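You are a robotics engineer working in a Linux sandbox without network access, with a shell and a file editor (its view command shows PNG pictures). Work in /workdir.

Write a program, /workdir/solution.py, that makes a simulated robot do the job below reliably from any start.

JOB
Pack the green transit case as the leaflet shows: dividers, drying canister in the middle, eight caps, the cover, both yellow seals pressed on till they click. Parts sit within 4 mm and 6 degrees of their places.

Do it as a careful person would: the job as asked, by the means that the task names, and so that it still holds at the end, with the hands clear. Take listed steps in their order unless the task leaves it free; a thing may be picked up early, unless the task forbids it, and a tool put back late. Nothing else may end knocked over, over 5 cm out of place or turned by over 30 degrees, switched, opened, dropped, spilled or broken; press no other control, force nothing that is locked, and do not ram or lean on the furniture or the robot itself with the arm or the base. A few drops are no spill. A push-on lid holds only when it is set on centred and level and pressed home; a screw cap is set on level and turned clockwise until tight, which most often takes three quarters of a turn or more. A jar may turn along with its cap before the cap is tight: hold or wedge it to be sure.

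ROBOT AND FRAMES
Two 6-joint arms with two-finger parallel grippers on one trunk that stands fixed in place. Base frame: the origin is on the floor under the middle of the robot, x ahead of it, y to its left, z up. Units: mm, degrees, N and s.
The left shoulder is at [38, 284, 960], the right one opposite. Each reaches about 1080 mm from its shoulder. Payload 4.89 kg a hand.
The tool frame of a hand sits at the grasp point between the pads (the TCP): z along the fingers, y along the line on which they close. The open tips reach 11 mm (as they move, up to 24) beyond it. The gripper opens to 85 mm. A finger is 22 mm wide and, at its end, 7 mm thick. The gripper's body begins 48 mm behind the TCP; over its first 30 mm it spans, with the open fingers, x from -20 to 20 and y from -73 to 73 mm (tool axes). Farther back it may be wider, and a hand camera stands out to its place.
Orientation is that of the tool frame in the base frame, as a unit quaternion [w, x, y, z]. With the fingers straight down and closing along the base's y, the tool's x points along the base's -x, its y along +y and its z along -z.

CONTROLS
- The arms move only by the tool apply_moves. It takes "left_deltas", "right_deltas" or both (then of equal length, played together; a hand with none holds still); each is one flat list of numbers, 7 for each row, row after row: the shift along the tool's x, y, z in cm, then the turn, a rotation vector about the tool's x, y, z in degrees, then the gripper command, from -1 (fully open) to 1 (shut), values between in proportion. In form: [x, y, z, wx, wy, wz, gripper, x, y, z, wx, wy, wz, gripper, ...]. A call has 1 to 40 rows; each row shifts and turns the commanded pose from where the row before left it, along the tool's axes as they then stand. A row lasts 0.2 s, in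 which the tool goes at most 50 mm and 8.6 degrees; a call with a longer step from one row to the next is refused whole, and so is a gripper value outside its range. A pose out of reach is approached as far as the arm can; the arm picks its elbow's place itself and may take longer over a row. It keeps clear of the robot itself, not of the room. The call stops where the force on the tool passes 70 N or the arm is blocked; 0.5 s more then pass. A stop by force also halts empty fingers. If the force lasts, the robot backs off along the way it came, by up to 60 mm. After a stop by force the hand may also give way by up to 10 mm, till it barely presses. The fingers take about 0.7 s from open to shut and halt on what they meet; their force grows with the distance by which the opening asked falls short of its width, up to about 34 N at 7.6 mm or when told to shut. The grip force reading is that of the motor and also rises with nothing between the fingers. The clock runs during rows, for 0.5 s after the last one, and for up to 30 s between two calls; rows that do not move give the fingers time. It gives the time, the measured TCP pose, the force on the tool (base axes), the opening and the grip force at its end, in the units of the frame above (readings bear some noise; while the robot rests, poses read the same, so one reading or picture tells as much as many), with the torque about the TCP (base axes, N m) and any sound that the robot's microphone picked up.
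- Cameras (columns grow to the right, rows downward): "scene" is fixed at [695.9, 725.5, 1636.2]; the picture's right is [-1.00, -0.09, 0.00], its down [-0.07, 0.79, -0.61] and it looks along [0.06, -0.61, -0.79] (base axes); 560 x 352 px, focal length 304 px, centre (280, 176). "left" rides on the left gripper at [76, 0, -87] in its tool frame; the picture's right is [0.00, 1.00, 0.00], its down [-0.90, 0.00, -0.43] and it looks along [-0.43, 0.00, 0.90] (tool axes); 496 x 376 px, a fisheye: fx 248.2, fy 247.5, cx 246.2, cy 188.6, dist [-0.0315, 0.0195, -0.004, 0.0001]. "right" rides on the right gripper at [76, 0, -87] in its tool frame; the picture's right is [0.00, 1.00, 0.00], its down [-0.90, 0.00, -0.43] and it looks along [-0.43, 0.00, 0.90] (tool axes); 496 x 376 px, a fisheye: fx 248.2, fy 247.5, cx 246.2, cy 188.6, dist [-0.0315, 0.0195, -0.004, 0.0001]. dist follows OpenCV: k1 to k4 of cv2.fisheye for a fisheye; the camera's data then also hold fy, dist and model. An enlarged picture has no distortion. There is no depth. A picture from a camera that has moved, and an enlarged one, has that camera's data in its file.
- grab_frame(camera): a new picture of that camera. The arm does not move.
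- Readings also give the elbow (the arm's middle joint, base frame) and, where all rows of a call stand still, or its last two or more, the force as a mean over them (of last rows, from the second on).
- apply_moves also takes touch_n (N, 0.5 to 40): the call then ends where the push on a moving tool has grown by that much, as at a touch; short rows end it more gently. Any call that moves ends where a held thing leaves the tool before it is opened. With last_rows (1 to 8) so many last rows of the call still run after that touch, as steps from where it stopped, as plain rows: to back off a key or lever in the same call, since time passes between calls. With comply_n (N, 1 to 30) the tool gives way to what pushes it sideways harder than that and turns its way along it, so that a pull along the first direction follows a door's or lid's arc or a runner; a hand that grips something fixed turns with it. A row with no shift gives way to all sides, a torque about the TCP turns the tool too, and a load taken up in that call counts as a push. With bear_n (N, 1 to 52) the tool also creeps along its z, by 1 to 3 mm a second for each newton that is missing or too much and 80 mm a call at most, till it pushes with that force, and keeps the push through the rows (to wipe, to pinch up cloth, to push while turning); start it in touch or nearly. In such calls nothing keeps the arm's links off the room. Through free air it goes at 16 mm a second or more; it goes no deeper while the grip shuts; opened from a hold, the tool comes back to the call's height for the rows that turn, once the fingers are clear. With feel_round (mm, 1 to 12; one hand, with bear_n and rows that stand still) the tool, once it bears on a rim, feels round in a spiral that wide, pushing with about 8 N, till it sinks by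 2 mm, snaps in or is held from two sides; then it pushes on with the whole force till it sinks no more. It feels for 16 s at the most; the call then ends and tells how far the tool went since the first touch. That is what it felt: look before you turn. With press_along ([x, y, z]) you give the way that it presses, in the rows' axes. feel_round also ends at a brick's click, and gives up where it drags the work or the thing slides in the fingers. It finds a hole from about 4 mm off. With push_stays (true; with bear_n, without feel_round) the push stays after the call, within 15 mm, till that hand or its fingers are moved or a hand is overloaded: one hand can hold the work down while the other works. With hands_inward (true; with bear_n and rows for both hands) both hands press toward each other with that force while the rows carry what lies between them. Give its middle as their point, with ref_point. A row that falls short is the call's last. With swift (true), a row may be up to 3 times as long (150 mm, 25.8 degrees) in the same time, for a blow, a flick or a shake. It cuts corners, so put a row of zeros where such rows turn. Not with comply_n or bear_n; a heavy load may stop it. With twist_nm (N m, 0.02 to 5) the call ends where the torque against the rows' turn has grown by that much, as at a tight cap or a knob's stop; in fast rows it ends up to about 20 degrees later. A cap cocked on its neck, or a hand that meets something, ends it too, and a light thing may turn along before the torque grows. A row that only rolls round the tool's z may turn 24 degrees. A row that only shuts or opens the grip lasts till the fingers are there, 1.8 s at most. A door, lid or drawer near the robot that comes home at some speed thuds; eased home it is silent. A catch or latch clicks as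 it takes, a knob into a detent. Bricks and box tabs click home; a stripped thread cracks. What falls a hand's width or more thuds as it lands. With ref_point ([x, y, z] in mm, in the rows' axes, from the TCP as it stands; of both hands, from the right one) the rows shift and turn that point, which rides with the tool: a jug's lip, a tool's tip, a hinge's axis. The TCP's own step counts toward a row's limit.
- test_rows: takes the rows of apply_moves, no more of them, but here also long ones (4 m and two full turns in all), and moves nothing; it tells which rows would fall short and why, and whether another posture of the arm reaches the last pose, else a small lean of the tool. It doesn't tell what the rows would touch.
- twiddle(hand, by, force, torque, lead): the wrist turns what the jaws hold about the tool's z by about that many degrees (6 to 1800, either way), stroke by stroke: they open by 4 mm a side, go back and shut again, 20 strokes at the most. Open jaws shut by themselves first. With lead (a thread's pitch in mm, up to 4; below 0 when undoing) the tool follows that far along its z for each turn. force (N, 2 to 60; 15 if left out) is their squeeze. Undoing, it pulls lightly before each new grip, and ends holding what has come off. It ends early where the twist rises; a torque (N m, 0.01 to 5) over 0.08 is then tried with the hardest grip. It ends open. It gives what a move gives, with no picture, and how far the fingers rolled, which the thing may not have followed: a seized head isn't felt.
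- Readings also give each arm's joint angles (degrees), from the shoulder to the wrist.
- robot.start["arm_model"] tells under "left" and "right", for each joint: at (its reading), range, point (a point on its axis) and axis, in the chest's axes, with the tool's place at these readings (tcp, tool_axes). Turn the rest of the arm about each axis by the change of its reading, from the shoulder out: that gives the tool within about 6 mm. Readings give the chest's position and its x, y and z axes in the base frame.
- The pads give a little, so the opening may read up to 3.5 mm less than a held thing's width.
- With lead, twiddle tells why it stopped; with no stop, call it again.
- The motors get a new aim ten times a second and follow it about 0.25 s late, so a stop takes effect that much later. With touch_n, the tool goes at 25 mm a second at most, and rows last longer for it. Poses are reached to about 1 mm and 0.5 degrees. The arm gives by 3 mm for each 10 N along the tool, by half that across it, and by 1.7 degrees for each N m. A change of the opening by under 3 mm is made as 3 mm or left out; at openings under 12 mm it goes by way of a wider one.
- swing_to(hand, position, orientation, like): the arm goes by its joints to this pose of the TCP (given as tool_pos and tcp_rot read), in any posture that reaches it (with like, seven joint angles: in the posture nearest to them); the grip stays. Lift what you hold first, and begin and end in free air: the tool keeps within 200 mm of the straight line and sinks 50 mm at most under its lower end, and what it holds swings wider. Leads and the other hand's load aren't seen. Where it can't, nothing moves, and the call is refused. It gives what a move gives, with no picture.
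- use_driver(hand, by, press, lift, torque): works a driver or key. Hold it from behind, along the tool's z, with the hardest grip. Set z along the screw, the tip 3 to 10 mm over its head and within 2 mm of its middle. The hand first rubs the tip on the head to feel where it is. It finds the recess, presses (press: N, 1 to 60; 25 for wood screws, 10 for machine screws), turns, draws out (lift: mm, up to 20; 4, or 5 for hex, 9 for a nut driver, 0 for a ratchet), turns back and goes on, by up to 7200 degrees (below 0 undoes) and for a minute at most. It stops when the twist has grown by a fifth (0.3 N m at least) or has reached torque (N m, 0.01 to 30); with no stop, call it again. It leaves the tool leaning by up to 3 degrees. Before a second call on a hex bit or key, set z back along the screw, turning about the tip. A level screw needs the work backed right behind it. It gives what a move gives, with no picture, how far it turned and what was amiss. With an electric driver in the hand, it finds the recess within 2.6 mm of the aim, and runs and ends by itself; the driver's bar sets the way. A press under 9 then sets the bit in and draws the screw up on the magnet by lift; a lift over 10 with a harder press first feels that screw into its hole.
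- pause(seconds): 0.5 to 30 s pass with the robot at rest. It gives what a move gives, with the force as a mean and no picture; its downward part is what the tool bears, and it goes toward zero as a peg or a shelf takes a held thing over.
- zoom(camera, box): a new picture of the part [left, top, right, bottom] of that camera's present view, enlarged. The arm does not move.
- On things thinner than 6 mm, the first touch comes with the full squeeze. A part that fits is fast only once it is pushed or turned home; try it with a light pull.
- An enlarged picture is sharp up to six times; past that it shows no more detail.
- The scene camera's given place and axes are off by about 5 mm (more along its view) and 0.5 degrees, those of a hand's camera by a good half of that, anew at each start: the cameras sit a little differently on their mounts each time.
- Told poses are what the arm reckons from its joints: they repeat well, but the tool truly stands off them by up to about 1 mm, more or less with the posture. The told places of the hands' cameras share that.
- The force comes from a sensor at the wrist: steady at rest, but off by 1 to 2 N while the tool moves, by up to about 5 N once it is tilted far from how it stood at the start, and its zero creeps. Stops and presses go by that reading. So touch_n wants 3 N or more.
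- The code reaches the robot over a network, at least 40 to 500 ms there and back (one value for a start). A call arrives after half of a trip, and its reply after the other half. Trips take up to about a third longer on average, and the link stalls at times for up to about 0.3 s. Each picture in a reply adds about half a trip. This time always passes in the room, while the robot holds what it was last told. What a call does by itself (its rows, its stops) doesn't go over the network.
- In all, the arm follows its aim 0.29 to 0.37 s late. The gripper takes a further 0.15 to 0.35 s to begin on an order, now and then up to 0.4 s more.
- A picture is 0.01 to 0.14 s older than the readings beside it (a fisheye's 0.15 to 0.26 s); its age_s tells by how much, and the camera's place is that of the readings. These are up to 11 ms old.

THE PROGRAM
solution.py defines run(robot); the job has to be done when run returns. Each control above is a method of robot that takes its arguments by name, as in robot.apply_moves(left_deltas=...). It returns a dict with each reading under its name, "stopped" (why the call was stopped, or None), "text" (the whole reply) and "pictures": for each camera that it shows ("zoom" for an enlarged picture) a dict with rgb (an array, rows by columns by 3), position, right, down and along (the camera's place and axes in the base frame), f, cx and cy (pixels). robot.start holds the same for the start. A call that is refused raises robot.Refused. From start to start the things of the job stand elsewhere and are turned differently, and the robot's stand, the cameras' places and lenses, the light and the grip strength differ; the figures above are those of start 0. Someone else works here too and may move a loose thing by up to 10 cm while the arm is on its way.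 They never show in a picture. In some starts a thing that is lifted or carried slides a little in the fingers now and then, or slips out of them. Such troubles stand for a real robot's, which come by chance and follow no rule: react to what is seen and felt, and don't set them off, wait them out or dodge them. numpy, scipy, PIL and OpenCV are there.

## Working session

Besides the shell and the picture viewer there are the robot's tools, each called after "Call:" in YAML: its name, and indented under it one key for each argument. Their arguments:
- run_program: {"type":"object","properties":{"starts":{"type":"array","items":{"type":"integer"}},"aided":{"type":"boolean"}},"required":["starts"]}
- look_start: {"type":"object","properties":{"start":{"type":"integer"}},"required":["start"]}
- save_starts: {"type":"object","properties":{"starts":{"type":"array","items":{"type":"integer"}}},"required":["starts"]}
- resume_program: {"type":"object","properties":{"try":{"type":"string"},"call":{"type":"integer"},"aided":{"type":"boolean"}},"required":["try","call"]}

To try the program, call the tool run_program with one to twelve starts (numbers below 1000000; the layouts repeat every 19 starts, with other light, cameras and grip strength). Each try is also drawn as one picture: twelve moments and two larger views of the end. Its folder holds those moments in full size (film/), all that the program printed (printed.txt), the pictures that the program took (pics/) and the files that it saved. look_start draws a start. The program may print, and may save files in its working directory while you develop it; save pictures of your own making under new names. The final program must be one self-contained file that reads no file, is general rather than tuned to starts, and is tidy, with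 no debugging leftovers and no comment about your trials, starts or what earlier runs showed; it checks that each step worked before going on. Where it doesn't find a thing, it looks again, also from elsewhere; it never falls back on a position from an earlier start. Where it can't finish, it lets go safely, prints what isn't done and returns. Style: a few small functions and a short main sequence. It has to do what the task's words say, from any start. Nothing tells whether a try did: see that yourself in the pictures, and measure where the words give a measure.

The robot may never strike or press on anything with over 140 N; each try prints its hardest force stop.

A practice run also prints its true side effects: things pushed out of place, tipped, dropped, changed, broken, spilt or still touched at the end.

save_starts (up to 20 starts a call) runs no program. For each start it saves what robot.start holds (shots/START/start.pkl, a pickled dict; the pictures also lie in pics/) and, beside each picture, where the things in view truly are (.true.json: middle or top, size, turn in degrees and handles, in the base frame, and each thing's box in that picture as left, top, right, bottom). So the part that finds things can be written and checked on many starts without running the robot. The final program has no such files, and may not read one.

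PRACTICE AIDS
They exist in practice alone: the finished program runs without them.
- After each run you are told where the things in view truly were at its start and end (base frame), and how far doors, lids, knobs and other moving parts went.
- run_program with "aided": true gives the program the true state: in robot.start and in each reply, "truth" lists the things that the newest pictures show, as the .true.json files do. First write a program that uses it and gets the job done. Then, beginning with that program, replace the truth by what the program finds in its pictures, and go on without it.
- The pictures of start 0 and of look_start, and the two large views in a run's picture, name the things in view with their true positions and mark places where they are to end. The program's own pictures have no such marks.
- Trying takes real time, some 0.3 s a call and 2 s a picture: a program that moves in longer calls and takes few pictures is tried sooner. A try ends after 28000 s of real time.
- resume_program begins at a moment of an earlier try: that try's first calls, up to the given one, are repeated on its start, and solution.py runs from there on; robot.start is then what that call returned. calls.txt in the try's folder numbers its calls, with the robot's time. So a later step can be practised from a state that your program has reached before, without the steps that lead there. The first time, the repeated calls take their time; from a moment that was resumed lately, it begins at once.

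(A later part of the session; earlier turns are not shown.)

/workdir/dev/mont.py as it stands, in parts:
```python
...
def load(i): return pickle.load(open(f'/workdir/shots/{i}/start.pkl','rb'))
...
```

View /workdir/dev/a.png

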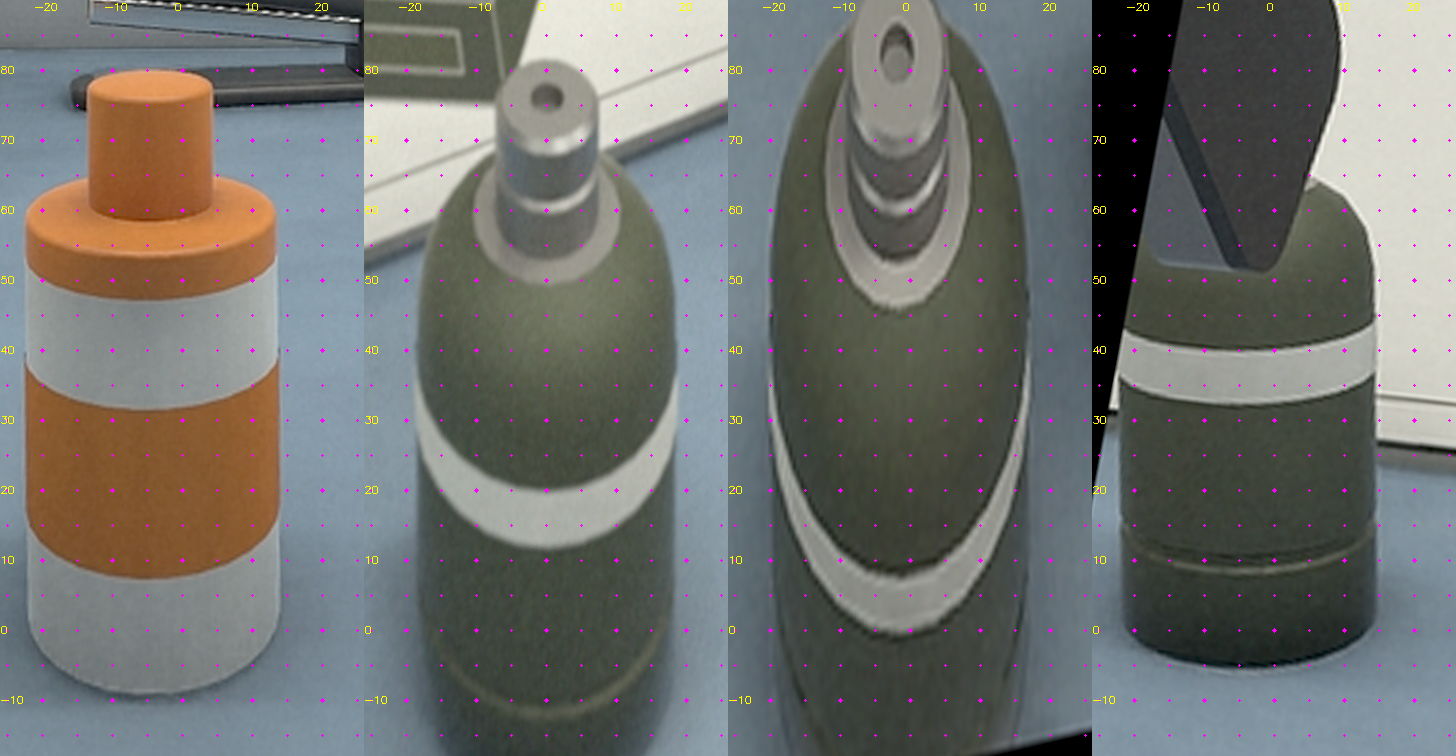

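```bash
cd /workdir; cat > dev/motion.py <<'E'
import numpy as np, cv2, pickle
from scipy.spatial.transform import Rotation

UP = np.array([0.0, 0.0, 1.0])
EYE = np.array([76.0, 0.0, -87.0])
def unit(v): return v / np.linalg.norm(v, axis=-1, keepdims=True)
def pose(position=(0, 0, 0), turn=(0, 0, 0)):
    T = np.eye(4); T[:3, :3] = Rotation.from_rotvec(turn, degrees=True).as_matrix(); T[:3, 3] = position
    return T
class Arm:
    def __init__(self, robot, side):
        self.robot, self.side = robot, side
        self.inward = 1 if side == "right" else -1
        self.base = np.add(robot.start["chest position"], robot.start["arm_model"][side]["point"][0])
        self.opening = 85
        self.read(robot.start)
    def read(self, reply):
        self.reply = reply
        w, x, y, z = reply[self.side + "_tcp_rot"]
        self.tool = pose(reply[self.side + "_tool_pos"], Rotation.from_quat([x, y, z, w]).as_rotvec(degrees=True))
        self.width = reply[self.side + "_width"]
        return reply
    def wrist(self, position, along):
        w = position - 242 * along - self.base
        pan = np.arctan2(w[1], w[0]) - self.inward * np.arcsin(134 / np.hypot(w[0], w[1]))
        normal = np.array([-np.sin(pan), np.cos(pan), 0])
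        link = unit(np.cross(along, normal))
        w = w - 100 * link
        return 817 - np.linalg.norm(w - normal * (w @ normal)), -link
    def roll(self, T):
        zero = self.wrist(T[:3, 3], T[:3, 2])[1]
        return np.degrees(np.arctan2(np.cross(zero, T[:3, 0]) @ T[:3, 2], zero @ T[:3, 0]))
    def pointing(self, position, along, roll):
        x = Rotation.from_rotvec(along * roll, degrees=True).apply(self.wrist(position, along)[1])
        T = pose(position); T[:3, :3] = np.column_stack([x, np.cross(along, x), along])
        return T
    def lean(self, point, tilt, swing=0):
        a = np.arctan2(*(point - self.base)[1::-1]) + np.radians(swing); t = np.radians(tilt)
        return np.array([np.cos(a) * np.sin(t), np.sin(a) * np.sin(t), -np.cos(t)])
    def viewing(self, point, distance, tilt, roll, swing=0):
        point = np.array(point, float)
        along = self.lean(point, tilt, swing); eye = point - distance * along
        T = self.pointing(eye, along, roll)
        for _ in range(4): T = self.pointing(eye - T[:3, :3] @ EYE, along, roll)
        return T
    def go(self, goal, step=45, settle=2, **options):
        start = self.tool
        r0, r1 = self.roll(start), self.roll(goal)
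        n = max(np.linalg.norm(goal[:3, 3] - start[:3, 3]) / step, 1)
        while True:
            s = np.linspace(0, 1, int(np.ceil(n)) + 1)
            path = [self.pointing(start[:3, 3] * (1 - k) + goal[:3, 3] * k, unit(start[:3, 2] * (1 - k) + goal[:3, 2] * k), r0 * (1 - k) + r1 * k) for k in s]
            steps = np.array([np.linalg.inv(a) @ b for a, b in zip(path, path[1:])])
            turns = Rotation.from_matrix(steps[:, :3, :3]).as_rotvec(degrees=True)
            worst = np.linalg.norm(turns, axis=1).max()
            if worst <= 8.4: break
            n = np.ceil(n) * worst / 8.3
        rows = np.vstack([np.hstack([steps[:, :3, 3] / 10, turns]), np.zeros((settle, 6))])
        rows = np.hstack([rows, np.full((len(rows), 1), 1 - self.opening / 42.5)])
        for i in range(0, len(rows), 40):
            r = self.read(self.robot.apply_moves(**{self.side + "_deltas": rows[i:i + 40].ravel().tolist()}, **options))
            if r["stopped"]: break
        return r
E
cat dev/motion.py > solution.py; cat >> solution.py <<'E'
def run(robot):
    np.set_printoptions(precision=1,suppress=True)
    L,R=Arm(robot,'left'),Arm(robot,'right'); shots=[]
    th=robot.start['truth']
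    find=lambda n:[np.array(t['centre']) for t in th if t['name']==n]
    case=find('transit case')[0]+[0,0,15]; cover=find('transit case cover')[0]
    def shot(A,T,tag):
        slack=A.wrist(T[:3,3],T[:3,2])[0]
        if slack<5: print('skip',tag,slack); return
        r=A.go(T)
        p=robot.grab_frame(camera=A.side)['pictures'][A.side]
        shots.append(dict(tag=tag,side=A.side,tool=A.tool,width=A.width,pic=p,truth=r.get('truth')))
        print(tag,A.side,round(slack),A.tool[:3,3]-T[:3,3],round(A.roll(A.tool),1),r[A.side+'_joint angles'][6],r['stopped'],'short' in r['text'])
    def park(A): A.go(A.pointing(np.array([480,-A.inward*480,1080.]),-UP,0))
    park(L); park(R)
    for A,ys in((R,(-450,-200)),(L,(380,150,-50))):
        for y in ys: shot(A,A.viewing([830,y,740],480,12,0),'survey')
        for d,tilt,roll,sw in ((230,25,0,0),(230,25,-90,0),(230,15,-170,0),(330,20,-90,0),(330,30,0,0),(330,20,90,0),(230,15,170,0),(230,25,90,0),(200,30,45,-30),(200,30,-45,30)):
            shot(A,A.viewing(case,d,tilt,roll,sw),'case')
        if A is L:
            rack=np.mean(find('brown divider')+find('white divider'),0)
            for roll in (0,-90,90): shot(A,A.viewing(rack,260,10,roll),'rack')
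            for roll in (90,0): shot(A,A.viewing(cover,230,20,roll),'cover')
        else:
            for p in find('white-banded cap')[:2]+find('drying canister')+find('yellow seal'):
                for roll in (0,):
                    along=A.lean(p,20); shot(A,A.pointing(np.array([p[0],p[1],900.])-20*along,along,roll),'near')
        A.go(pose([0,0,80])@A.tool) if A is R else None
        park(A)
    pickle.dump(shots,open('shots.pkl','wb'))
E
```

```text
(no output)
```

Call:
run_program:
  starts: [4,13,1]
  aided: true

```text
start 4: the program ran to its end; ended at 142 s after 71 calls; force stops 0; side effects: none; picture: runs/006_start4/film.png
truly, at the start (base frame, mm): transit case middle [892.0, -47.0, 775.0], turned -88.0 degrees; brown divider middle [757.0, 175.0, 767.0], turned -90.0 degrees; brown divider middle [802.0, 175.0, 767.0], turned -90.0 degrees; white divider middle [847.0, 175.0, 767.0], turned -90.0 degrees; white divider middle [892.0, 175.0, 767.0], turned -90.0 degrees; white-banded cap middle [750.0, -126.0, 779.0], turned 53.0 degrees; white-banded cap middle [757.0, -418.0, 779.0], turned 134.0 degrees; white-banded cap middle [867.0, -379.0, 779.0], turned 17.0 degrees; white-banded cap middle [946.0, -357.0, 779.0], turned 114.0 degrees; white-banded cap middle [892.0, -208.0, 785.0], turned -90.0 degrees; white-banded cap middle [1056.0, -250.0, 779.0], turned 166.0 degrees; white-banded cap middle [972.0, 100.0, 779.0], turned 89.0 degrees; white-banded cap middle [1029.0, -96.0, 779.0], turned -90.0 degrees; drying canister middle [859.0, -491.0, 778.0], turned 7.0 degrees; transit case cover middle [944.0, 407.0, 770.0], turned -177.0 degrees; yellow seal middle [747.0, -46.0, 749.0], turned 115.0 degrees
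truly, at the end (base frame, mm): transit case middle [892.0, -47.0, 775.0], turned -88.0 degrees; brown divider middle [757.0, 175.0, 767.0], turned -90.0 degrees; brown divider middle [802.0, 175.0, 767.0], turned -90.0 degrees; white divider middle [847.0, 175.0, 767.0], turned -90.0 degrees; white divider middle [892.0, 175.0, 767.0], turned -90.0 degrees; white-banded cap middle [750.0, -126.0, 779.0], turned 53.0 degrees; white-banded cap middle [757.0, -418.0, 779.0], turned 134.0 degrees; white-banded cap middle [867.0, -379.0, 779.0], turned 17.0 degrees; white-banded cap middle [946.0, -357.0, 779.0], turned 114.0 degrees; white-banded cap middle [892.0, -208.0, 785.0], turned -90.0 degrees; white-banded cap middle [1056.0, -250.0, 779.0], turned 166.0 degrees; white-banded cap middle [972.0, 100.0, 779.0], turned 89.0 degrees; white-banded cap middle [1029.0, -96.0, 779.0], turned -90.0 degrees; drying canister middle [859.0, -491.0, 778.0], turned 7.0 degrees; transit case cover middle [944.0, 407.0, 770.0], turned -177.0 degrees; yellow seal middle [747.0, -46.0, 749.0], turned 115.0 degrees
survey right 97 [ 0.7  0.2 -1.3] -0.1 0.0 None False
survey right 71 [-0.2  0.6  0.4] 0.2 0.2 None False
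case right 82 [-0.6 -0.   0.8] -0.0 0.0 None False
case right 147 [0.3 0.8 0.3] -89.9 -89.9 None False
case right 164 [ 0.5 -0.7 -0.1] -170.1 -170.1 None False
case right 120 [-0.6  0.3  0.1] -90.1 -90.1 None False
case right 139 [ 0.4  0.2 -0.9] -0.2 -0.1 None False
case right 146 [-0.2 -0.8  0.7] 90.1 90.1 None False
case right 168 [0.3 0.2 0.2] 170.1 170.0 None False
case right 172 [-0.6 -0.1 -0.1] 90.1 90.2 None False
case right 111 [-0.4  0.4  0.5] 45.2 45.2 None False
case right 95 [ 0.5  0.5 -0.4] -45.1 -45.2 None False
near right 244 [-0.4 -0.9  0.5] -0.5 -0.5 None False
near right 296 [-1.4 -0.3  0.2] -0.1 -0.1 None False
near right 192 [-0.1 -0.   0.4] 0.6 0.6 None False
near right 212 [-2.6 -0.4 -0.5] -0.2 -0.1 None False
survey left 97 [ 0.7 -0.4  0.3] -0.2 0.2 None False
survey left 58 [-1.  -0.3 -1.2] 0.1 -0.2 None False
skip survey -17.928360394479
case left 40 [-0.1  0.5  0.5] 0.2 -0.2 None False
case left 129 [ 0.1 -0.8  0.6] -90.2 90.2 None False
case left 126 [-0.1  1.   0.2] -170.2 170.1 None False
case left 105 [-0.7 -0.9 -0.5] -89.8 89.7 None False
case left 98 [ 1.   0.4 -0.2] -0.0 0.0 None False
case left 81 [-0.4 -0.3  0.1] 90.1 -90.1 None False
case left 122 [-0.1  0.1  0.3] 169.9 -169.9 None False
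case left 106 [ 0.4 -0.3 -0.1] 89.9 -89.8 None False
case left 53 [0.  0.  0.1] 45.0 -45.0 None False
case left 69 [ 0.1 -0.  -0.1] -44.6 44.7 None False
rack left 91 [-0.5  0.6 -0.4] -0.0 0.0 None False
rack left 184 [-0.  -0.2  0.5] -90.0 89.9 None False
rack left 156 [ 0.7 -0.2 -0.7] 89.7 -89.7 None False
cover left 147 [0.7 0.1 0.3] 90.3 -90.3 None False
cover left 81 [-0.6 -0.5  0.1] 0.0 0.0 None False

start 13: the program ran to its end; ended at 120 s after 71 calls; force stops 0; side effects: none; picture: runs/006_start13/film.png
truly, at the start (base frame, mm): transit case middle [811.0, -5.0, 775.0], turned -168.0 degrees; brown divider middle [658.0, 175.0, 767.0], turned -90.0 degrees; brown divider middle [703.0, 175.0, 767.0], turned -90.0 degrees; white divider middle [748.0, 175.0, 767.0], turned -90.0 degrees; white divider middle [793.0, 175.0, 767.0], turned -90.0 degrees; white-banded cap middle [651.0, -78.0, 779.0], turned 60.0 degrees; white-banded cap middle [608.0, -208.0, 779.0], turned 110.0 degrees; white-banded cap middle [937.0, -227.0, 779.0], turned 17.0 degrees; white-banded cap middle [932.0, -405.0, 779.0], turned -122.0 degrees; white-banded cap middle [832.0, -437.0, 779.0], turned -162.0 degrees; white-banded cap middle [792.0, -272.0, 785.0], turned -90.0 degrees; white-banded cap middle [906.0, -139.0, 779.0], turned 149.0 degrees; white-banded cap middle [945.0, -319.0, 779.0], turned -176.0 degrees; drying canister middle [661.0, -430.0, 778.0], turned 26.0 degrees; transit case cover middle [794.0, 333.0, 770.0], turned 3.0 degrees; yellow seal middle [753.0, -434.0, 749.0], turned 167.0 degrees
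truly, at the end (base frame, mm): transit case middle [811.0, -5.0, 775.0], turned -168.0 degrees; brown divider middle [658.0, 175.0, 767.0], turned -90.0 degrees; brown divider middle [703.0, 175.0, 767.0], turned -90.0 degrees; white divider middle [748.0, 175.0, 767.0], turned -90.0 degrees; white divider middle [793.0, 175.0, 767.0], turned -90.0 degrees; white-banded cap middle [651.0, -78.0, 779.0], turned 60.0 degrees; white-banded cap middle [608.0, -208.0, 779.0], turned 110.0 degrees; white-banded cap middle [937.0, -227.0, 779.0], turned 17.0 degrees; white-banded cap middle [932.0, -405.0, 779.0], turned -122.0 degrees; white-banded cap middle [832.0, -437.0, 779.0], turned -162.0 degrees; white-banded cap middle [792.0, -272.0, 785.0], turned -90.0 degrees; white-banded cap middle [906.0, -139.0, 779.0], turned 149.0 degrees; white-banded cap middle [945.0, -319.0, 779.0], turned -176.0 degrees; drying canister middle [661.0, -430.0, 778.0], turned 26.0 degrees; transit case cover middle [794.0, 333.0, 770.0], turned 3.0 degrees; yellow seal middle [753.0, -434.0, 749.0], turned 167.0 degrees
survey right 97 [-0.1  0.6 -0.9] 0.2 0.2 None False
survey right 71 [-0.8  0.4  0.1] -0.2 -0.2 None False
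case right 135 [-0.  -0.5 -0.7] -0.2 -0.3 None False
case right 200 [ 0.2 -0.1  0.5] -90.0 -90.0 None False
case right 216 [-0.3  0.5  0.1] -169.9 -169.9 None False
case right 170 [0.5 0.4 0. ] -90.2 -90.1 None False
case right 190 [-0.3 -0.3 -0.5] 0.2 0.2 None False
case right 198 [ 0.  -0.3  0.3] 89.7 89.7 None False
case right 221 [ 0.3  0.2 -0.5] 170.5 170.5 None False
case right 227 [-0.1  0.7  0. ] 89.8 89.9 None False
case right 166 [ 0.2 -0.5  0.6] 45.0 45.0 None False
case right 148 [-0.4 -0.2 -0.9] -45.1 -45.1 None False
near right 310 [0.  0.7 0.8] 0.1 0.0 None False
near right 402 [-0.3 -0.2 -0.4] -0.2 -0.2 None False
near right 389 [-0.5 -0.  -1.2] 0.0 -0.1 None False
near right 300 [-0.4 -0.1 -0.6] -0.0 0.0 None False
survey left 97 [0.1 0.5 0.5] 0.0 0.0 None False
survey left 58 [0.1 0.6 0.6] 0.0 0.0 None False
skip survey -17.852068073235273
case left 130 [-0.1 -1.   1. ] -0.4 0.4 None False
case left 222 [ 0.6  0.3 -0.1] -89.7 89.7 None False
case left 216 [-0.  -0.4 -0.3] -170.1 170.2 None False
case left 194 [0.2 0.7 0.2] -90.0 89.9 None False
case left 185 [-0.1 -0.  -0.8] 0.3 -0.3 None False
case left 166 [-0.2 -0.4 -0.2] 89.7 -89.7 None False
case left 212 [-0.3  0.3 -0. ] 169.8 -169.8 None False
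case left 195 [-0.1  0.3 -0.1] 90.2 -90.2 None False
case left 143 [ 0.4 -0.3  0.5] 45.1 -45.2 None False
case left 161 [-0.1  0.3  0.3] -45.0 45.0 None False
rack left 182 [-0.3 -0.4  0. ] -0.4 0.4 None False
rack left 277 [ 0.4  0.8 -0.1] -89.8 89.8 None False
rack left 245 [-0.5 -0.1 -0.6] 90.1 -90.2 None False
cover left 288 [ 0.6 -0.   0.4] 90.1 -90.1 None False
cover left 224 [-0.3 -0.   0.8] -0.1 0.1 None False

start 1: the program ran to its end; ended at 141 s after 71 calls; force stops 0; side effects: none; picture: runs/006_start1/film.png
truly, at the start (base frame, mm): transit case middle [770.0, -30.0, 775.0], turned -102.0 degrees; brown divider middle [658.0, 175.0, 767.0], turned -90.0 degrees; brown divider middle [703.0, 175.0, 767.0], turned -90.0 degrees; white divider middle [748.0, 175.0, 767.0], turned -90.0 degrees; white divider middle [792.0, 175.0, 767.0], turned -90.0 degrees; white-banded cap middle [665.0, -208.0, 785.0], turned -90.0 degrees; white-banded cap middle [606.0, -186.0, 779.0], turned -77.0 degrees; white-banded cap middle [632.0, -56.0, 779.0], turned -39.0 degrees; white-banded cap middle [748.0, -488.0, 779.0], turned -43.0 degrees; white-banded cap middle [997.0, -291.0, 779.0], turned -80.0 degrees; white-banded cap middle [791.0, -271.0, 785.0], turned -90.0 degrees; white-banded cap middle [905.0, -19.0, 779.0], turned 173.0 degrees; white-banded cap middle [906.0, -121.0, 779.0], turned 113.0 degrees; drying canister middle [669.0, -409.0, 778.0], turned -165.0 degrees; transit case cover middle [866.0, 386.0, 770.0], turned 57.0 degrees; yellow seal middle [832.0, -402.0, 749.0], turned 4.0 degrees
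truly, at the end (base frame, mm): transit case middle [770.0, -30.0, 775.0], turned -102.0 degrees; brown divider middle [658.0, 175.0, 767.0], turned -90.0 degrees; brown divider middle [703.0, 175.0, 767.0], turned -90.0 degrees; white divider middle [748.0, 175.0, 767.0], turned -90.0 degrees; white divider middle [792.0, 175.0, 767.0], turned -90.0 degrees; white-banded cap middle [665.0, -208.0, 785.0], turned -90.0 degrees; white-banded cap middle [606.0, -186.0, 779.0], turned -77.0 degrees; white-banded cap middle [632.0, -56.0, 779.0], turned -39.0 degrees; white-banded cap middle [748.0, -488.0, 779.0], turned -43.0 degrees; white-banded cap middle [997.0, -291.0, 779.0], turned -80.0 degrees; white-banded cap middle [791.0, -271.0, 785.0], turned -90.0 degrees; white-banded cap middle [905.0, -19.0, 779.0], turned 173.0 degrees; white-banded cap middle [906.0, -121.0, 779.0], turned 113.0 degrees; drying canister middle [669.0, -409.0, 778.0], turned -165.0 degrees; transit case cover middle [866.0, 386.0, 770.0], turned 57.0 degrees; yellow seal middle [619.0, -112.0, 749.0], turned 168.0 degrees
survey right 97 [ 0.9  1.1 -1.4] -0.1 -0.1 None False
survey right 71 [0.6 0.2 0.1] 0.0 0.0 None False
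case right 183 [ 0.9 -0.  -0. ] -0.0 0.1 None False
case right 247 [-0.1  0.3  0.3] -90.1 -90.1 None False
case right 263 [-0.4 -0.4 -0.2] -169.7 -169.8 None False
case right 214 [ 0.1  1.  -0.5] -90.0 -90.0 None False
case right 235 [-0.6 -0.8  0.4] -0.0 -0.1 None False
case right 245 [ 0.3 -0.3 -0.3] 89.9 89.8 None False
case right 268 [0.5 0.8 0.5] 170.2 170.1 None False
case right 276 [0.1 0.5 0.1] 90.0 89.9 None False
case right 214 [ 0.1 -0.1 -0.3] 45.0 45.0 None False
case right 195 [-0.2 -0.8  0.7] -44.9 -44.9 None False
near right 351 [0.4 1.  0.9] -0.0 0.0 None False
near right 396 [-0.2 -0.7 -0.1] -0.2 -0.2 None False
near right 382 [-0.3 -0.3 -0.2] 0.1 0.2 None False
near right 222 [-0.4  0.2 -0.5] 0.2 0.1 None False
survey left 97 [-0.3  0.7  0.4] -0.1 0.1 None False
survey left 58 [0.4 0.1 0.8] -0.1 0.1 None False
skip survey -17.728322191687994
case left 153 [ 0.3 -0.   0.4] 0.2 -0.2 None False
case left 245 [-1.   0.4 -0.1] -90.3 90.3 None False
case left 238 [-0.7  0.3 -0.3] -169.9 169.9 None False
case left 215 [ 0.6  0.3 -0.1] -89.9 89.9 None False
case left 207 [-0.4 -0.9  0.2] 0.0 0.0 None False
case left 186 [-0.1 -0.3 -0.5] 89.7 -89.6 None False
case left 234 [0.4 0.  0.5] 170.3 -170.3 None False
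case left 217 [ 0.2  0.2 -0.7] 90.0 -90.0 None False
case left 165 [-0.1  0.4  0.4] 44.9 -44.9 None False
case left 183 [-0.2 -0.2  0.1] -45.1 45.1 None False
rack left 182 [-0.2  0.1  0.6] 0.0 0.0 None False
rack left 277 [ 0.8 -0.   0.3] -89.8 89.8 None False
rack left 246 [-0.3 -0.4 -0.4] 89.8 -89.8 None False
cover left 223 [-0.   0.2 -0.2] 90.0 -90.0 None False
cover left 157 [ 0.6  0.2 -0. ] 0.2 -0.3 None False
```

```bash
cd /workdir; ls runs; cat runs/*_start4/printed.txt | cut -c1-120
```

```text
002_start1
003_start6
004_start6
005_start6
006_start1
006_start13
006_start4
survey right 97 [ 0.7  0.2 -1.3] -0.1 0.0 None False
survey right 71 [-0.2  0.6  0.4] 0.2 0.2 None False
case right 82 [-0.6 -0.   0.8] -0.0 0.0 None False
case right 147 [0.3 0.8 0.3] -89.9 -89.9 None False
case right 164 [ 0.5 -0.7 -0.1] -170.1 -170.1 None False
case right 120 [-0.6  0.3  0.1] -90.1 -90.1 None False
case right 139 [ 0.4  0.2 -0.9] -0.2 -0.1 None False
case right 146 [-0.2 -0.8  0.7] 90.1 90.1 None False
case right 168 [0.3 0.2 0.2] 170.1 170.0 None False
case right 172 [-0.6 -0.1 -0.1] 90.1 90.2 None False
case right 111 [-0.4  0.4  0.5] 45.2 45.2 None False
case right 95 [ 0.5  0.5 -0.4] -45.1 -45.2 None False
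near right 244 [-0.4 -0.9  0.5] -0.5 -0.5 None False
near right 296 [-1.4 -0.3  0.2] -0.1 -0.1 None False
near right 192 [-0.1 -0.   0.4] 0.6 0.6 None False
near right 212 [-2.6 -0.4 -0.5] -0.2 -0.1 None False
survey left 97 [ 0.7 -0.4  0.3] -0.2 0.2 None False
survey left 58 [-1.  -0.3 -1.2] 0.1 -0.2 None False
skip survey -17.928360394479
case left 40 [-0.1  0.5  0.5] 0.2 -0.2 None False
case left 129 [ 0.1 -0.8  0.6] -90.2 90.2 None False
case left 126 [-0.1  1.   0.2] -170.2 170.1 None False
case left 105 [-0.7 -0.9 -0.5] -89.8 89.7 None False
case left 98 [ 1.   0.4 -0.2] -0.0 0.0 None False
case left 81 [-0.4 -0.3  0.1] 90.1 -90.1 None False
case left 122 [-0.1  0.1  0.3] 169.9 -169.9 None False
case left 106 [ 0.4 -0.3 -0.1] 89.9 -89.8 None False
case left 53 [0.  0.  0.1] 45.0 -45.0 None False
case left 69 [ 0.1 -0.  -0.1] -44.6 44.7 None False
rack left 91 [-0.5  0.6 -0.4] -0.0 0.0 None False
rack left 184 [-0.  -0.2  0.5] -90.0 89.9 None False
rack left 156 [ 0.7 -0.2 -0.7] 89.7 -89.7 None False
cover left 147 [0.7 0.1 0.3] 90.3 -90.3 None False
cover left 81 [-0.6 -0.5  0.1] 0.0 0.0 None False
```

```bash
cd /workdir/dev
python - <<'E'
import pickle,cv2,numpy as np
S=pickle.load(open('/workdir/runs/006_start4/shots.pkl','rb'))
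idx=[0,1,16,17,2,3,4,12,15,28,29,31]
ims=[cv2.resize(S[i]['pic']['rgb'],None,fx=.85,fy=.85,interpolation=cv2.INTER_AREA) for i in idx]
cv2.imwrite('a.png',np.vstack([np.hstack(ims[i:i+4]) for i in range(0,12,4)])[...,::-1])
E
```

```text
(no output)
```

View /workdir/dev/a.png

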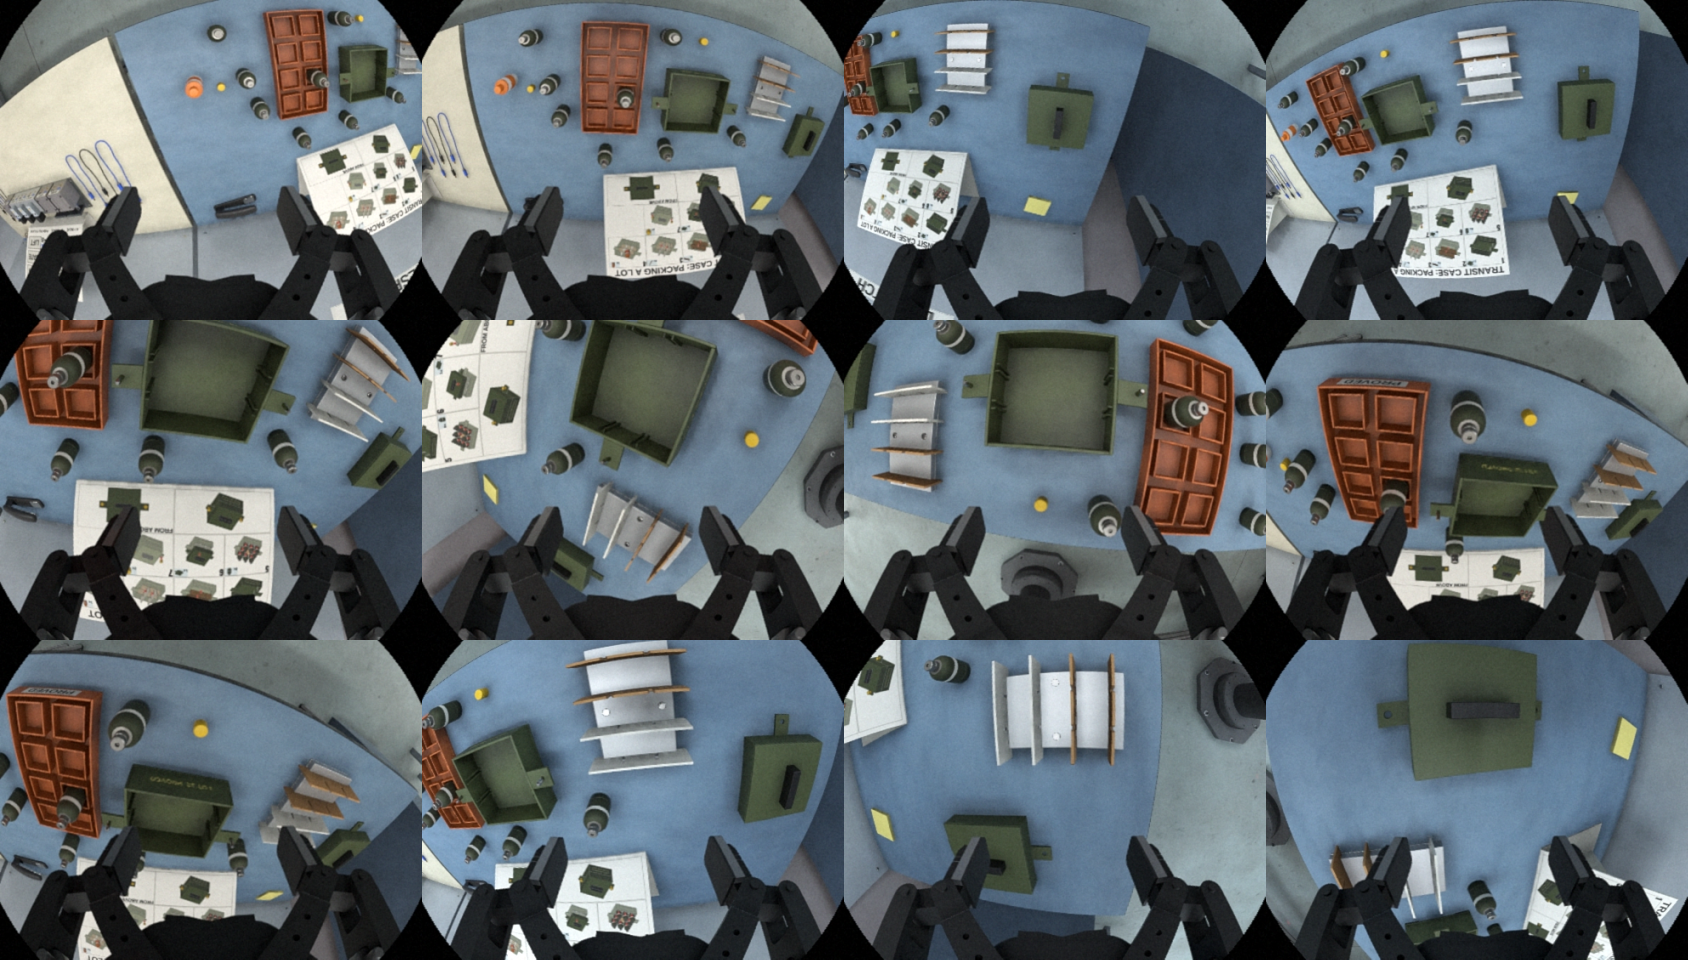

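```bash
cd /workdir/dev; cat > col.py <<'E'
import pickle,cv2,numpy as np,json
import matplotlib; matplotlib.use('Agg')
E
python -c "import matplotlib; print(matplotlib.__version__)"; python - <<'E'
import pickle,cv2,numpy as np,json
np.set_printoptions(precision=2,suppress=True,linewidth=200)
def proj(p,X):
    d=(X-p['position'])@np.array([p['right'],p['down'],p['along']]).T
    r=np.hypot(d[:,0],d[:,1]); t=np.arctan2(r,d[:,2]); k=p['dist']
    td=t*(1+k[0]*t**2+k[1]*t**4+k[2]*t**6+k[3]*t**8)
    return np.c_[p['f']*td*d[:,0]/r+p['cx']-.5,p['fy']*td*d[:,1]/r+p['cy']-.5]
out={}
for i in range(19):
    s=pickle.load(open(f'../shots/{i}/start.pkl','rb'))
    th=json.load(open(f'../shots/{i}/pics/000_scene.true.json'))['things']
    for c in('left','right'):
        p=s['pictures'][c]; im=p['rgb'].astype(float)
        def smp(X):
            uv=proj(p,np.atleast_2d(X)).round().astype(int); ok=(uv[:,0]>60)&(uv[:,0]<436)&(uv[:,1]>5)&(uv[:,1]<235)
            return np.median(im[uv[ok,1],uv[ok,0]],0) if ok.any() else None
        g=np.mgrid[660:1000:15,-550:500:15].reshape(2,-1).T
        tb=smp(np.c_[g,np.full(len(g),740)])
        if tb is None: continue
        out.setdefault('table_abs',[]).append([np.log(tb[0]/tb[1]),np.log(tb[2]/tb[1]),tb[1]])
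        for t in th:
            C=np.array(t['centre']); d=p['position']-C; d[2]=0; d/=np.linalg.norm(d); b=np.r_[C[:2],t['foot_top_z'][0]]
            pts={'transit case':{'casefloor':b+[0,0,4]-d*40},'transit case cover':{'cover':b+[0,0,40]+d*45,'handle':b+[0,0,60]},'white-banded cap':{'capbody':b+d*18+[0,0,22],'band':b+d*18+[0,0,39],'dome':b+d*16+[0,0,54],'captop':b+[0,0,77]+d*5},'drying canister':{'orange':b+[0,0,74],'canwhite':b+d*18+[0,0,45]},'yellow seal':{'seal':b+[0,0,16]},'brown divider':{'brown':b+[0,0,35]},'white divider':{'white':b+[0,0,35]}}[t['name']]
            for k,X in pts.items():
                v=smp(X)
                if v is not None:
                    v=(v+4)/(tb+4); out.setdefault(k,[]).append([np.log(v[0]/v[1]),np.log(v[2]/v[1]),v[1]])
for k,v in out.items():
    v=np.array(v); print(f'{k:10s}',len(v),'r/g',np.percentile(v[:,0],[3,15,50,85,97]),'b/g',np.percentile(v[:,1],[3,15,50,85,97]),'g',np.percentile(v[:,2],[3,15,50,85,97]))
E
```

```text
table_abs  38 r/g [-0.22 -0.16 -0.1   0.02  0.08] b/g [-0.25 -0.08  0.09  0.15  0.18] g [ 93.22  99.   127.5  141.45 151.89]
casefloor  9 r/g [-0.15 -0.14 -0.1   0.06  0.08] b/g [-0.39 -0.36 -0.18 -0.03 -0.01] g [0.72 0.81 0.93 1.   1.02]
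brown      39 r/g [0.21 0.25 0.36 0.42 0.45] b/g [-0.57 -0.53 -0.47 -0.34 -0.16] g [0.6  0.64 0.76 0.98 1.21]
white      12 r/g [0.   0.01 0.12 0.16 0.18] b/g [-0.18 -0.18 -0.13 -0.06  0.04] g [1.09 1.15 1.2  1.37 1.55]
capbody    94 r/g [-0.23 -0.14 -0.02  0.06  0.27] b/g [-0.46 -0.33 -0.25 -0.05  0.16] g [0.23 0.3  0.37 0.48 0.71]
band       89 r/g [-0.13 -0.08  0.03  0.13  0.16] b/g [-0.31 -0.22 -0.15  0.01  0.2 ] g [0.36 0.49 1.08 1.37 1.57]
dome       79 r/g [-0.16 -0.12  0.02  0.07  0.1 ] b/g [-0.37 -0.35 -0.32 -0.12  0.06] g [0.38 0.46 0.56 0.66 0.85]
captop     66 r/g [-0.07 -0.04  0.07  0.15  0.17] b/g [-0.18 -0.15 -0.11  0.08  0.22] g [0.54 0.78 1.2  1.56 2.07]
cover      7 r/g [-0.11 -0.09 -0.08 -0.05  0.03] b/g [-0.41 -0.35 -0.31 -0.21 -0.12] g [0.49 0.74 0.82 0.92 0.97]
handle     2 r/g [0. 0. 0. 0. 0.] b/g [-0.06 -0.04  0.    0.05  0.06] g [0.4  0.4  0.42 0.43 0.43]
orange     4 r/g [0.38 0.41 0.5  0.55 0.56] b/g [-0.67 -0.67 -0.64 -0.57 -0.54] g [1.15 1.17 1.28 1.37 1.38]
canwhite   7 r/g [-0.    0.    0.11  0.19  0.25] b/g [-0.24 -0.16 -0.12 -0.11 -0.09] g [1.06 1.15 1.25 1.43 1.53]
seal       12 r/g [0.03 0.09 0.14 0.21 0.22] b/g [-1.23 -1.03 -0.83 -0.6  -0.49] g [1.1  1.58 1.75 2.08 2.2 ]Traceback (most recent call last):
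  File "<string>", line 1, in <module>
    import matplotlib; print(matplotlib.__version__)
    ^^^^^^^^^^^^^^^^^
ModuleNotFoundError: No module named 'matplotlib'
```

```bash
cd /workdir/dev; python - <<'E'
import pickle,cv2,numpy as np
ims=[]
for i in range(19):
    s=pickle.load(open(f'../shots/{i}/start.pkl','rb'))
    for c in('left','right'): ims.append(cv2.resize(s['pictures'][c]['rgb'][130:330,60:440],None,fx=.66,fy=.66,interpolation=cv2.INTER_AREA))
ims+=[ims[0]*0]*4
cv2.imwrite('a.png',np.vstack([np.hstack(ims[i:i+6]) for i in range(0,42,6)])[...,::-1])
E
```

```text
(no output)
```

View /workdir/dev/a.png

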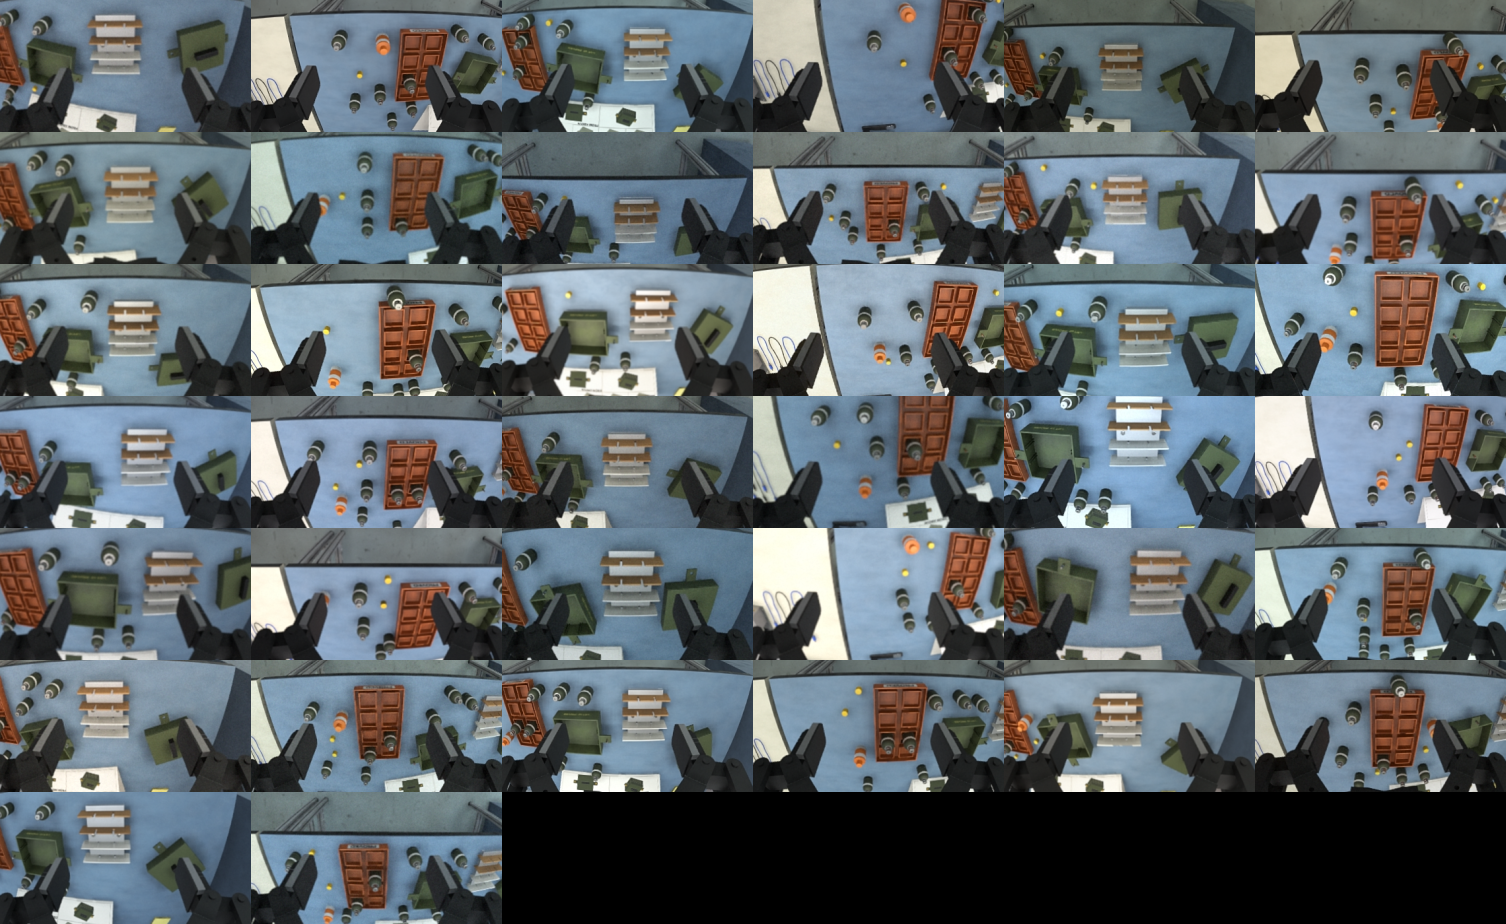

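```bash
cd /workdir/dev; cat > vis.py <<'E'
from motion import *
from itertools import product
from scipy.ndimage import map_coordinates
BENCH=740.0
def moved(T, points): return points @ T[:3, :3].T + T[:3, 3]
def box(x, y, z): return np.array(list(product(x, y, z)), float)
def lathe(*profile):
    a = np.radians(np.arange(0, 360, 7.5))
    return np.vstack([np.column_stack([r * np.cos(a), r * np.sin(a), np.full(a.size, z)]) for r, z in profile])
def tip(width): return np.interp(width, [15, 42, 65, 85], [24, 22.1, 18, 11])
def gripper(width):
    y, z = width / 2, tip(width)
    finger = [np.vstack([box((-11, 11), (y, y + 7), (z,)), box((-11, 11), (y, y + 14), (z - 38,))]),
              np.vstack([box((-14, 14), (y, y + 27), (z - 36,)), box((-20, 20), (min(y,12), min(73,y+52)), (-52, -78))])]
    return finger + [f * [1, -1, 1] for f in finger] + [box((-20,20),(-40,40),(-48,-78)), box((-38,38),(-40,40),(-72,-140))]
class View:
    def __init__(self, picture, arm):
        self.lens, self.arm, self.tool = picture, arm, arm.tool
        self.told = pose(picture["position"])
        self.told[:3, :3] = Rotation.from_matrix(np.column_stack([picture[k] for k in ("right", "down", "along")])).as_matrix()
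        rgb = picture["rgb"].astype(np.float32) + 4
        self.clear = np.zeros(rgb.shape[:2], np.uint8)
        cv2.circle(self.clear, (int(picture["cx"]), int(picture["cy"])), 250, 1, -1)
        self.clear[[0,1,2,-1],:]=0; self.clear[:,[0,1,2,-1]]=0
        for solid in gripper(arm.width):
            cv2.fillConvexPoly(self.clear, cv2.convexHull(self.pixels(moved(arm.tool, dense(solid)[dense(solid)[:,2]>-85])).round().astype(np.int32)), 0)
        self.clear = cv2.erode(self.clear, np.ones((9, 9), np.uint8))
        grid = box(np.arange(620, 1100, 10), np.arange(-600, 500, 10), (BENCH,))
        px = self.pixels(grid)
        c = self.sample(rgb, px)[self.sample(self.clear, px) > 0]
        blue = np.log(c[:, 2] / c[:, 0])
        self.bench=np.median(c[blue > np.percentile(blue, 85) - 0.12], axis=0)
        self.rgb = rgb / self.bench
    def camera(self): return self.told @ self.arm.mount
    def pixels(self, points, camera=None):
        camera = self.camera() if camera is None else camera
        x, y, z = np.moveaxis((points - camera[:3, 3]) @ camera[:3, :3], -1, 0)
        r = np.hypot(x, y) + 1e-9
        t = np.arctan2(r, z)
        k = t * np.polyval([*self.lens["dist"][::-1], 1], np.minimum(t,1.3)**2) / r
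        return np.stack([self.lens["f"] * k * x + self.lens["cx"] - 0.5, self.lens["fy"] * k * y + self.lens["cy"] - 0.5], -1)
    @staticmethod
    def sample(image, pixels):
        flat = pixels.reshape(-1, 2).astype(np.float32)
        padded = np.resize(flat, (-(-len(flat) // 1000), 1000, 2))
        values = cv2.remap(image, padded, None, cv2.INTER_LINEAR).reshape(-1, *image.shape[2:])
        return values[:len(flat)].reshape(*pixels.shape[:-1], *image.shape[2:])
def dense(solid):
    return np.vstack([(solid[:,None]*k+solid[None]*(1-k)).reshape(-1,3) for k in (0,.25,.5)])
class FakeArm: pass
def load(run):
    S=pickle.load(open(f'/workdir/runs/{run}/shots.pkl','rb')); arms={}
    for s in S:
        a=arms.setdefault(s['side'],FakeArm()); a.side=s['side']; a.mount=np.eye(4); a.tool=s['tool']; a.width=s['width']
        s['view']=View(s['pic'],a)
    return S,arms
E
python - <<'E'
from vis import *
np.set_printoptions(precision=2,suppress=True,linewidth=200)
out={}
for run in ('006_start1','006_start4','006_start13'):
    S,arms=load(run)
    print(run,[np.array([s['view'].bench for s in S if s['side']==a]).round().astype(int)[[0,2,4,6,-2]].tolist() for a in arms])
    th=S[0]['truth']
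    for s in S:
        v=s['view']
        for t in th:
            C=np.array(t['centre']); d=v.told[:3,3]-C; 
            if np.linalg.norm(d)>450 and s['tag']!='survey': continue
            steep=np.hypot(*d[:2])/d[2]<.4
            d[2]=0; d/=np.linalg.norm(d); b=np.r_[C[:2],t['foot_top_z'][0]]
            pts={'transit case':{'casefloor':b+[0,0,4]-d*40,'casewall':b+[0,0,25]-d*68},'transit case cover':{'cover':b+[0,0,40]+d*45,'handle':b+[0,0,58]},'white-banded cap':{'capbody':b+d*18+[0,0,20],'band':b+d*18+[0,0,39],'dome':b+d*16+[0,0,54],'captop':b+[0,0,77]+d*5,'shadow':b+d*24},'drying canister':{'orange':b+[0,0,74],'canwhite':b+d*18+[0,0,45]},'yellow seal':{'seal':b+[0,0,16]},'brown divider':{'brown':b+[0,0,35]},'white divider':{'white':b+[0,0,35]}}[t['name']]
            if t['foot_top_z'][0]==746: pts={'tray':b+[0,-32,10],'tray ':b+[32,0,10]}
            if steep and 'case' not in t['name'] and 'seal' not in t['name']: continue
            for k,X in pts.items():
                px=v.pixels(X[None])
                if v.sample(v.clear,px)[0]:
                    c=v.sample(v.rgb,px)[0]; out.setdefault(k.strip(),[]).append([np.log(c[0]/c[1]),np.log(c[2]/c[1]),c[1]])
for k,v in out.items():
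    v=np.array(v); print(f'{k:10s}',len(v),'r/g',np.percentile(v[:,0],[5,20,50,80,95]),'b/g',np.percentile(v[:,1],[5,20,50,80,95]),'g',np.percentile(v[:,2],[5,20,50,80,95]))
# gripper mask check
ims=[]
for n,w in ((1,85.2),(3,42),(5,21.2),(8,0)):
    p=pickle.load(open(f'../runs/005_start6/z{n:02d}.pkl','rb')); a=FakeArm(); a.mount=np.eye(4); a.width=w; a.tool=pose([779.2,-349.7,799.7],[0,180,0]); v=View(p,a)
    im=(255*(p['rgb']/255)**.6).astype(np.uint8); im[cv2.Canny(v.clear*255,50,100)>0]=[255,0,0]; ims.append(im[170:])
cv2.imwrite('a.png',np.vstack([np.hstack(ims[:2]),np.hstack(ims[2:])])[...,::-1])
E
```

```text
006_start1 [[[118, 142, 166], [105, 127, 151], [108, 130, 151], [107, 130, 154], [118, 143, 168]], [[94, 122, 146], [102, 132, 157], [102, 131, 155], [100, 130, 155], [105, 136, 162]]]
006_start4 [[[129, 153, 174], [109, 132, 151], [121, 144, 164], [110, 133, 153], [122, 146, 166]], [[108, 135, 160], [114, 143, 168], [105, 132, 157], [109, 136, 161], [110, 139, 165]]]
006_start13 [[[171, 202, 229], [128, 154, 175], [138, 162, 183], [134, 161, 184], [158, 186, 211]], [[96, 123, 143], [105, 133, 155], [101, 129, 151], [96, 122, 141], [95, 121, 142]]]
capbody    269 r/g [0.   0.04 0.08 0.12 0.17] b/g [-0.37 -0.33 -0.3  -0.25 -0.19] g [0.23 0.26 0.3  0.34 0.38]
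band       257 r/g [0.07 0.14 0.17 0.19 0.21] b/g [-0.3  -0.22 -0.19 -0.17 -0.15] g [0.34 0.59 0.92 1.15 1.28]
dome       238 r/g [0.06 0.1  0.12 0.14 0.16] b/g [-0.39 -0.37 -0.35 -0.33 -0.3 ] g [0.37 0.43 0.48 0.55 0.61]
captop     219 r/g [0.14 0.17 0.19 0.21 0.24] b/g [-0.22 -0.19 -0.17 -0.15 -0.1 ] g [0.51 0.72 0.92 1.09 1.3 ]
shadow     284 r/g [-0.02  0.    0.02  0.04  0.66] b/g [-0.57 -0.04 -0.01  0.01  0.02] g [0.43 0.64 0.77 0.87 0.92]
tray       132 r/g [0.13 0.2  0.6  0.74 0.97] b/g [-0.93 -0.53 -0.4  -0.33 -0.22] g [0.25 0.36 0.45 0.57 0.9 ]
seal       35 r/g [0.19 0.3  0.35 0.36 0.37] b/g [-1.38 -1.23 -1.05 -0.99 -0.82] g [1.27 1.35 1.4  1.47 1.52]
casefloor  81 r/g [0.07 0.09 0.1  0.12 0.13] b/g [-0.46 -0.42 -0.38 -0.35 -0.32] g [0.59 0.65 0.7  0.74 0.77]
casewall   77 r/g [0.02 0.04 0.08 0.1  0.13] b/g [-0.62 -0.57 -0.53 -0.38 -0.31] g [0.24 0.28 0.33 0.43 0.49]
brown      72 r/g [0.21 0.28 0.39 0.46 0.5 ] b/g [-0.56 -0.5  -0.39 -0.24 -0.18] g [0.36 0.45 0.82 1.09 1.27]
white      106 r/g [0.16 0.17 0.19 0.2  0.2 ] b/g [-0.21 -0.19 -0.18 -0.16 -0.15] g [0.83 0.93 1.13 1.38 1.64]
cover      25 r/g [0.07 0.08 0.1  0.11 0.12] b/g [-0.47 -0.46 -0.43 -0.37 -0.34] g [0.62 0.64 0.69 0.75 0.77]
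handle     22 r/g [0.12 0.15 0.18 0.21 0.22] b/g [-0.19 -0.16 -0.13 -0.11 -0.09] g [0.29 0.32 0.37 0.41 0.51]
orange     9 r/g [0.52 0.56 0.69 0.73 0.74] b/g [-0.88 -0.84 -0.77 -0.71 -0.54] g [0.96 0.98 0.99 1.07 1.09]
canwhite   9 r/g [0.14 0.15 0.21 0.28 0.4 ] b/g [-0.29 -0.19 -0.15 -0.13 -0.12] g [0.86 0.96 1.19 1.32 1.36]
```

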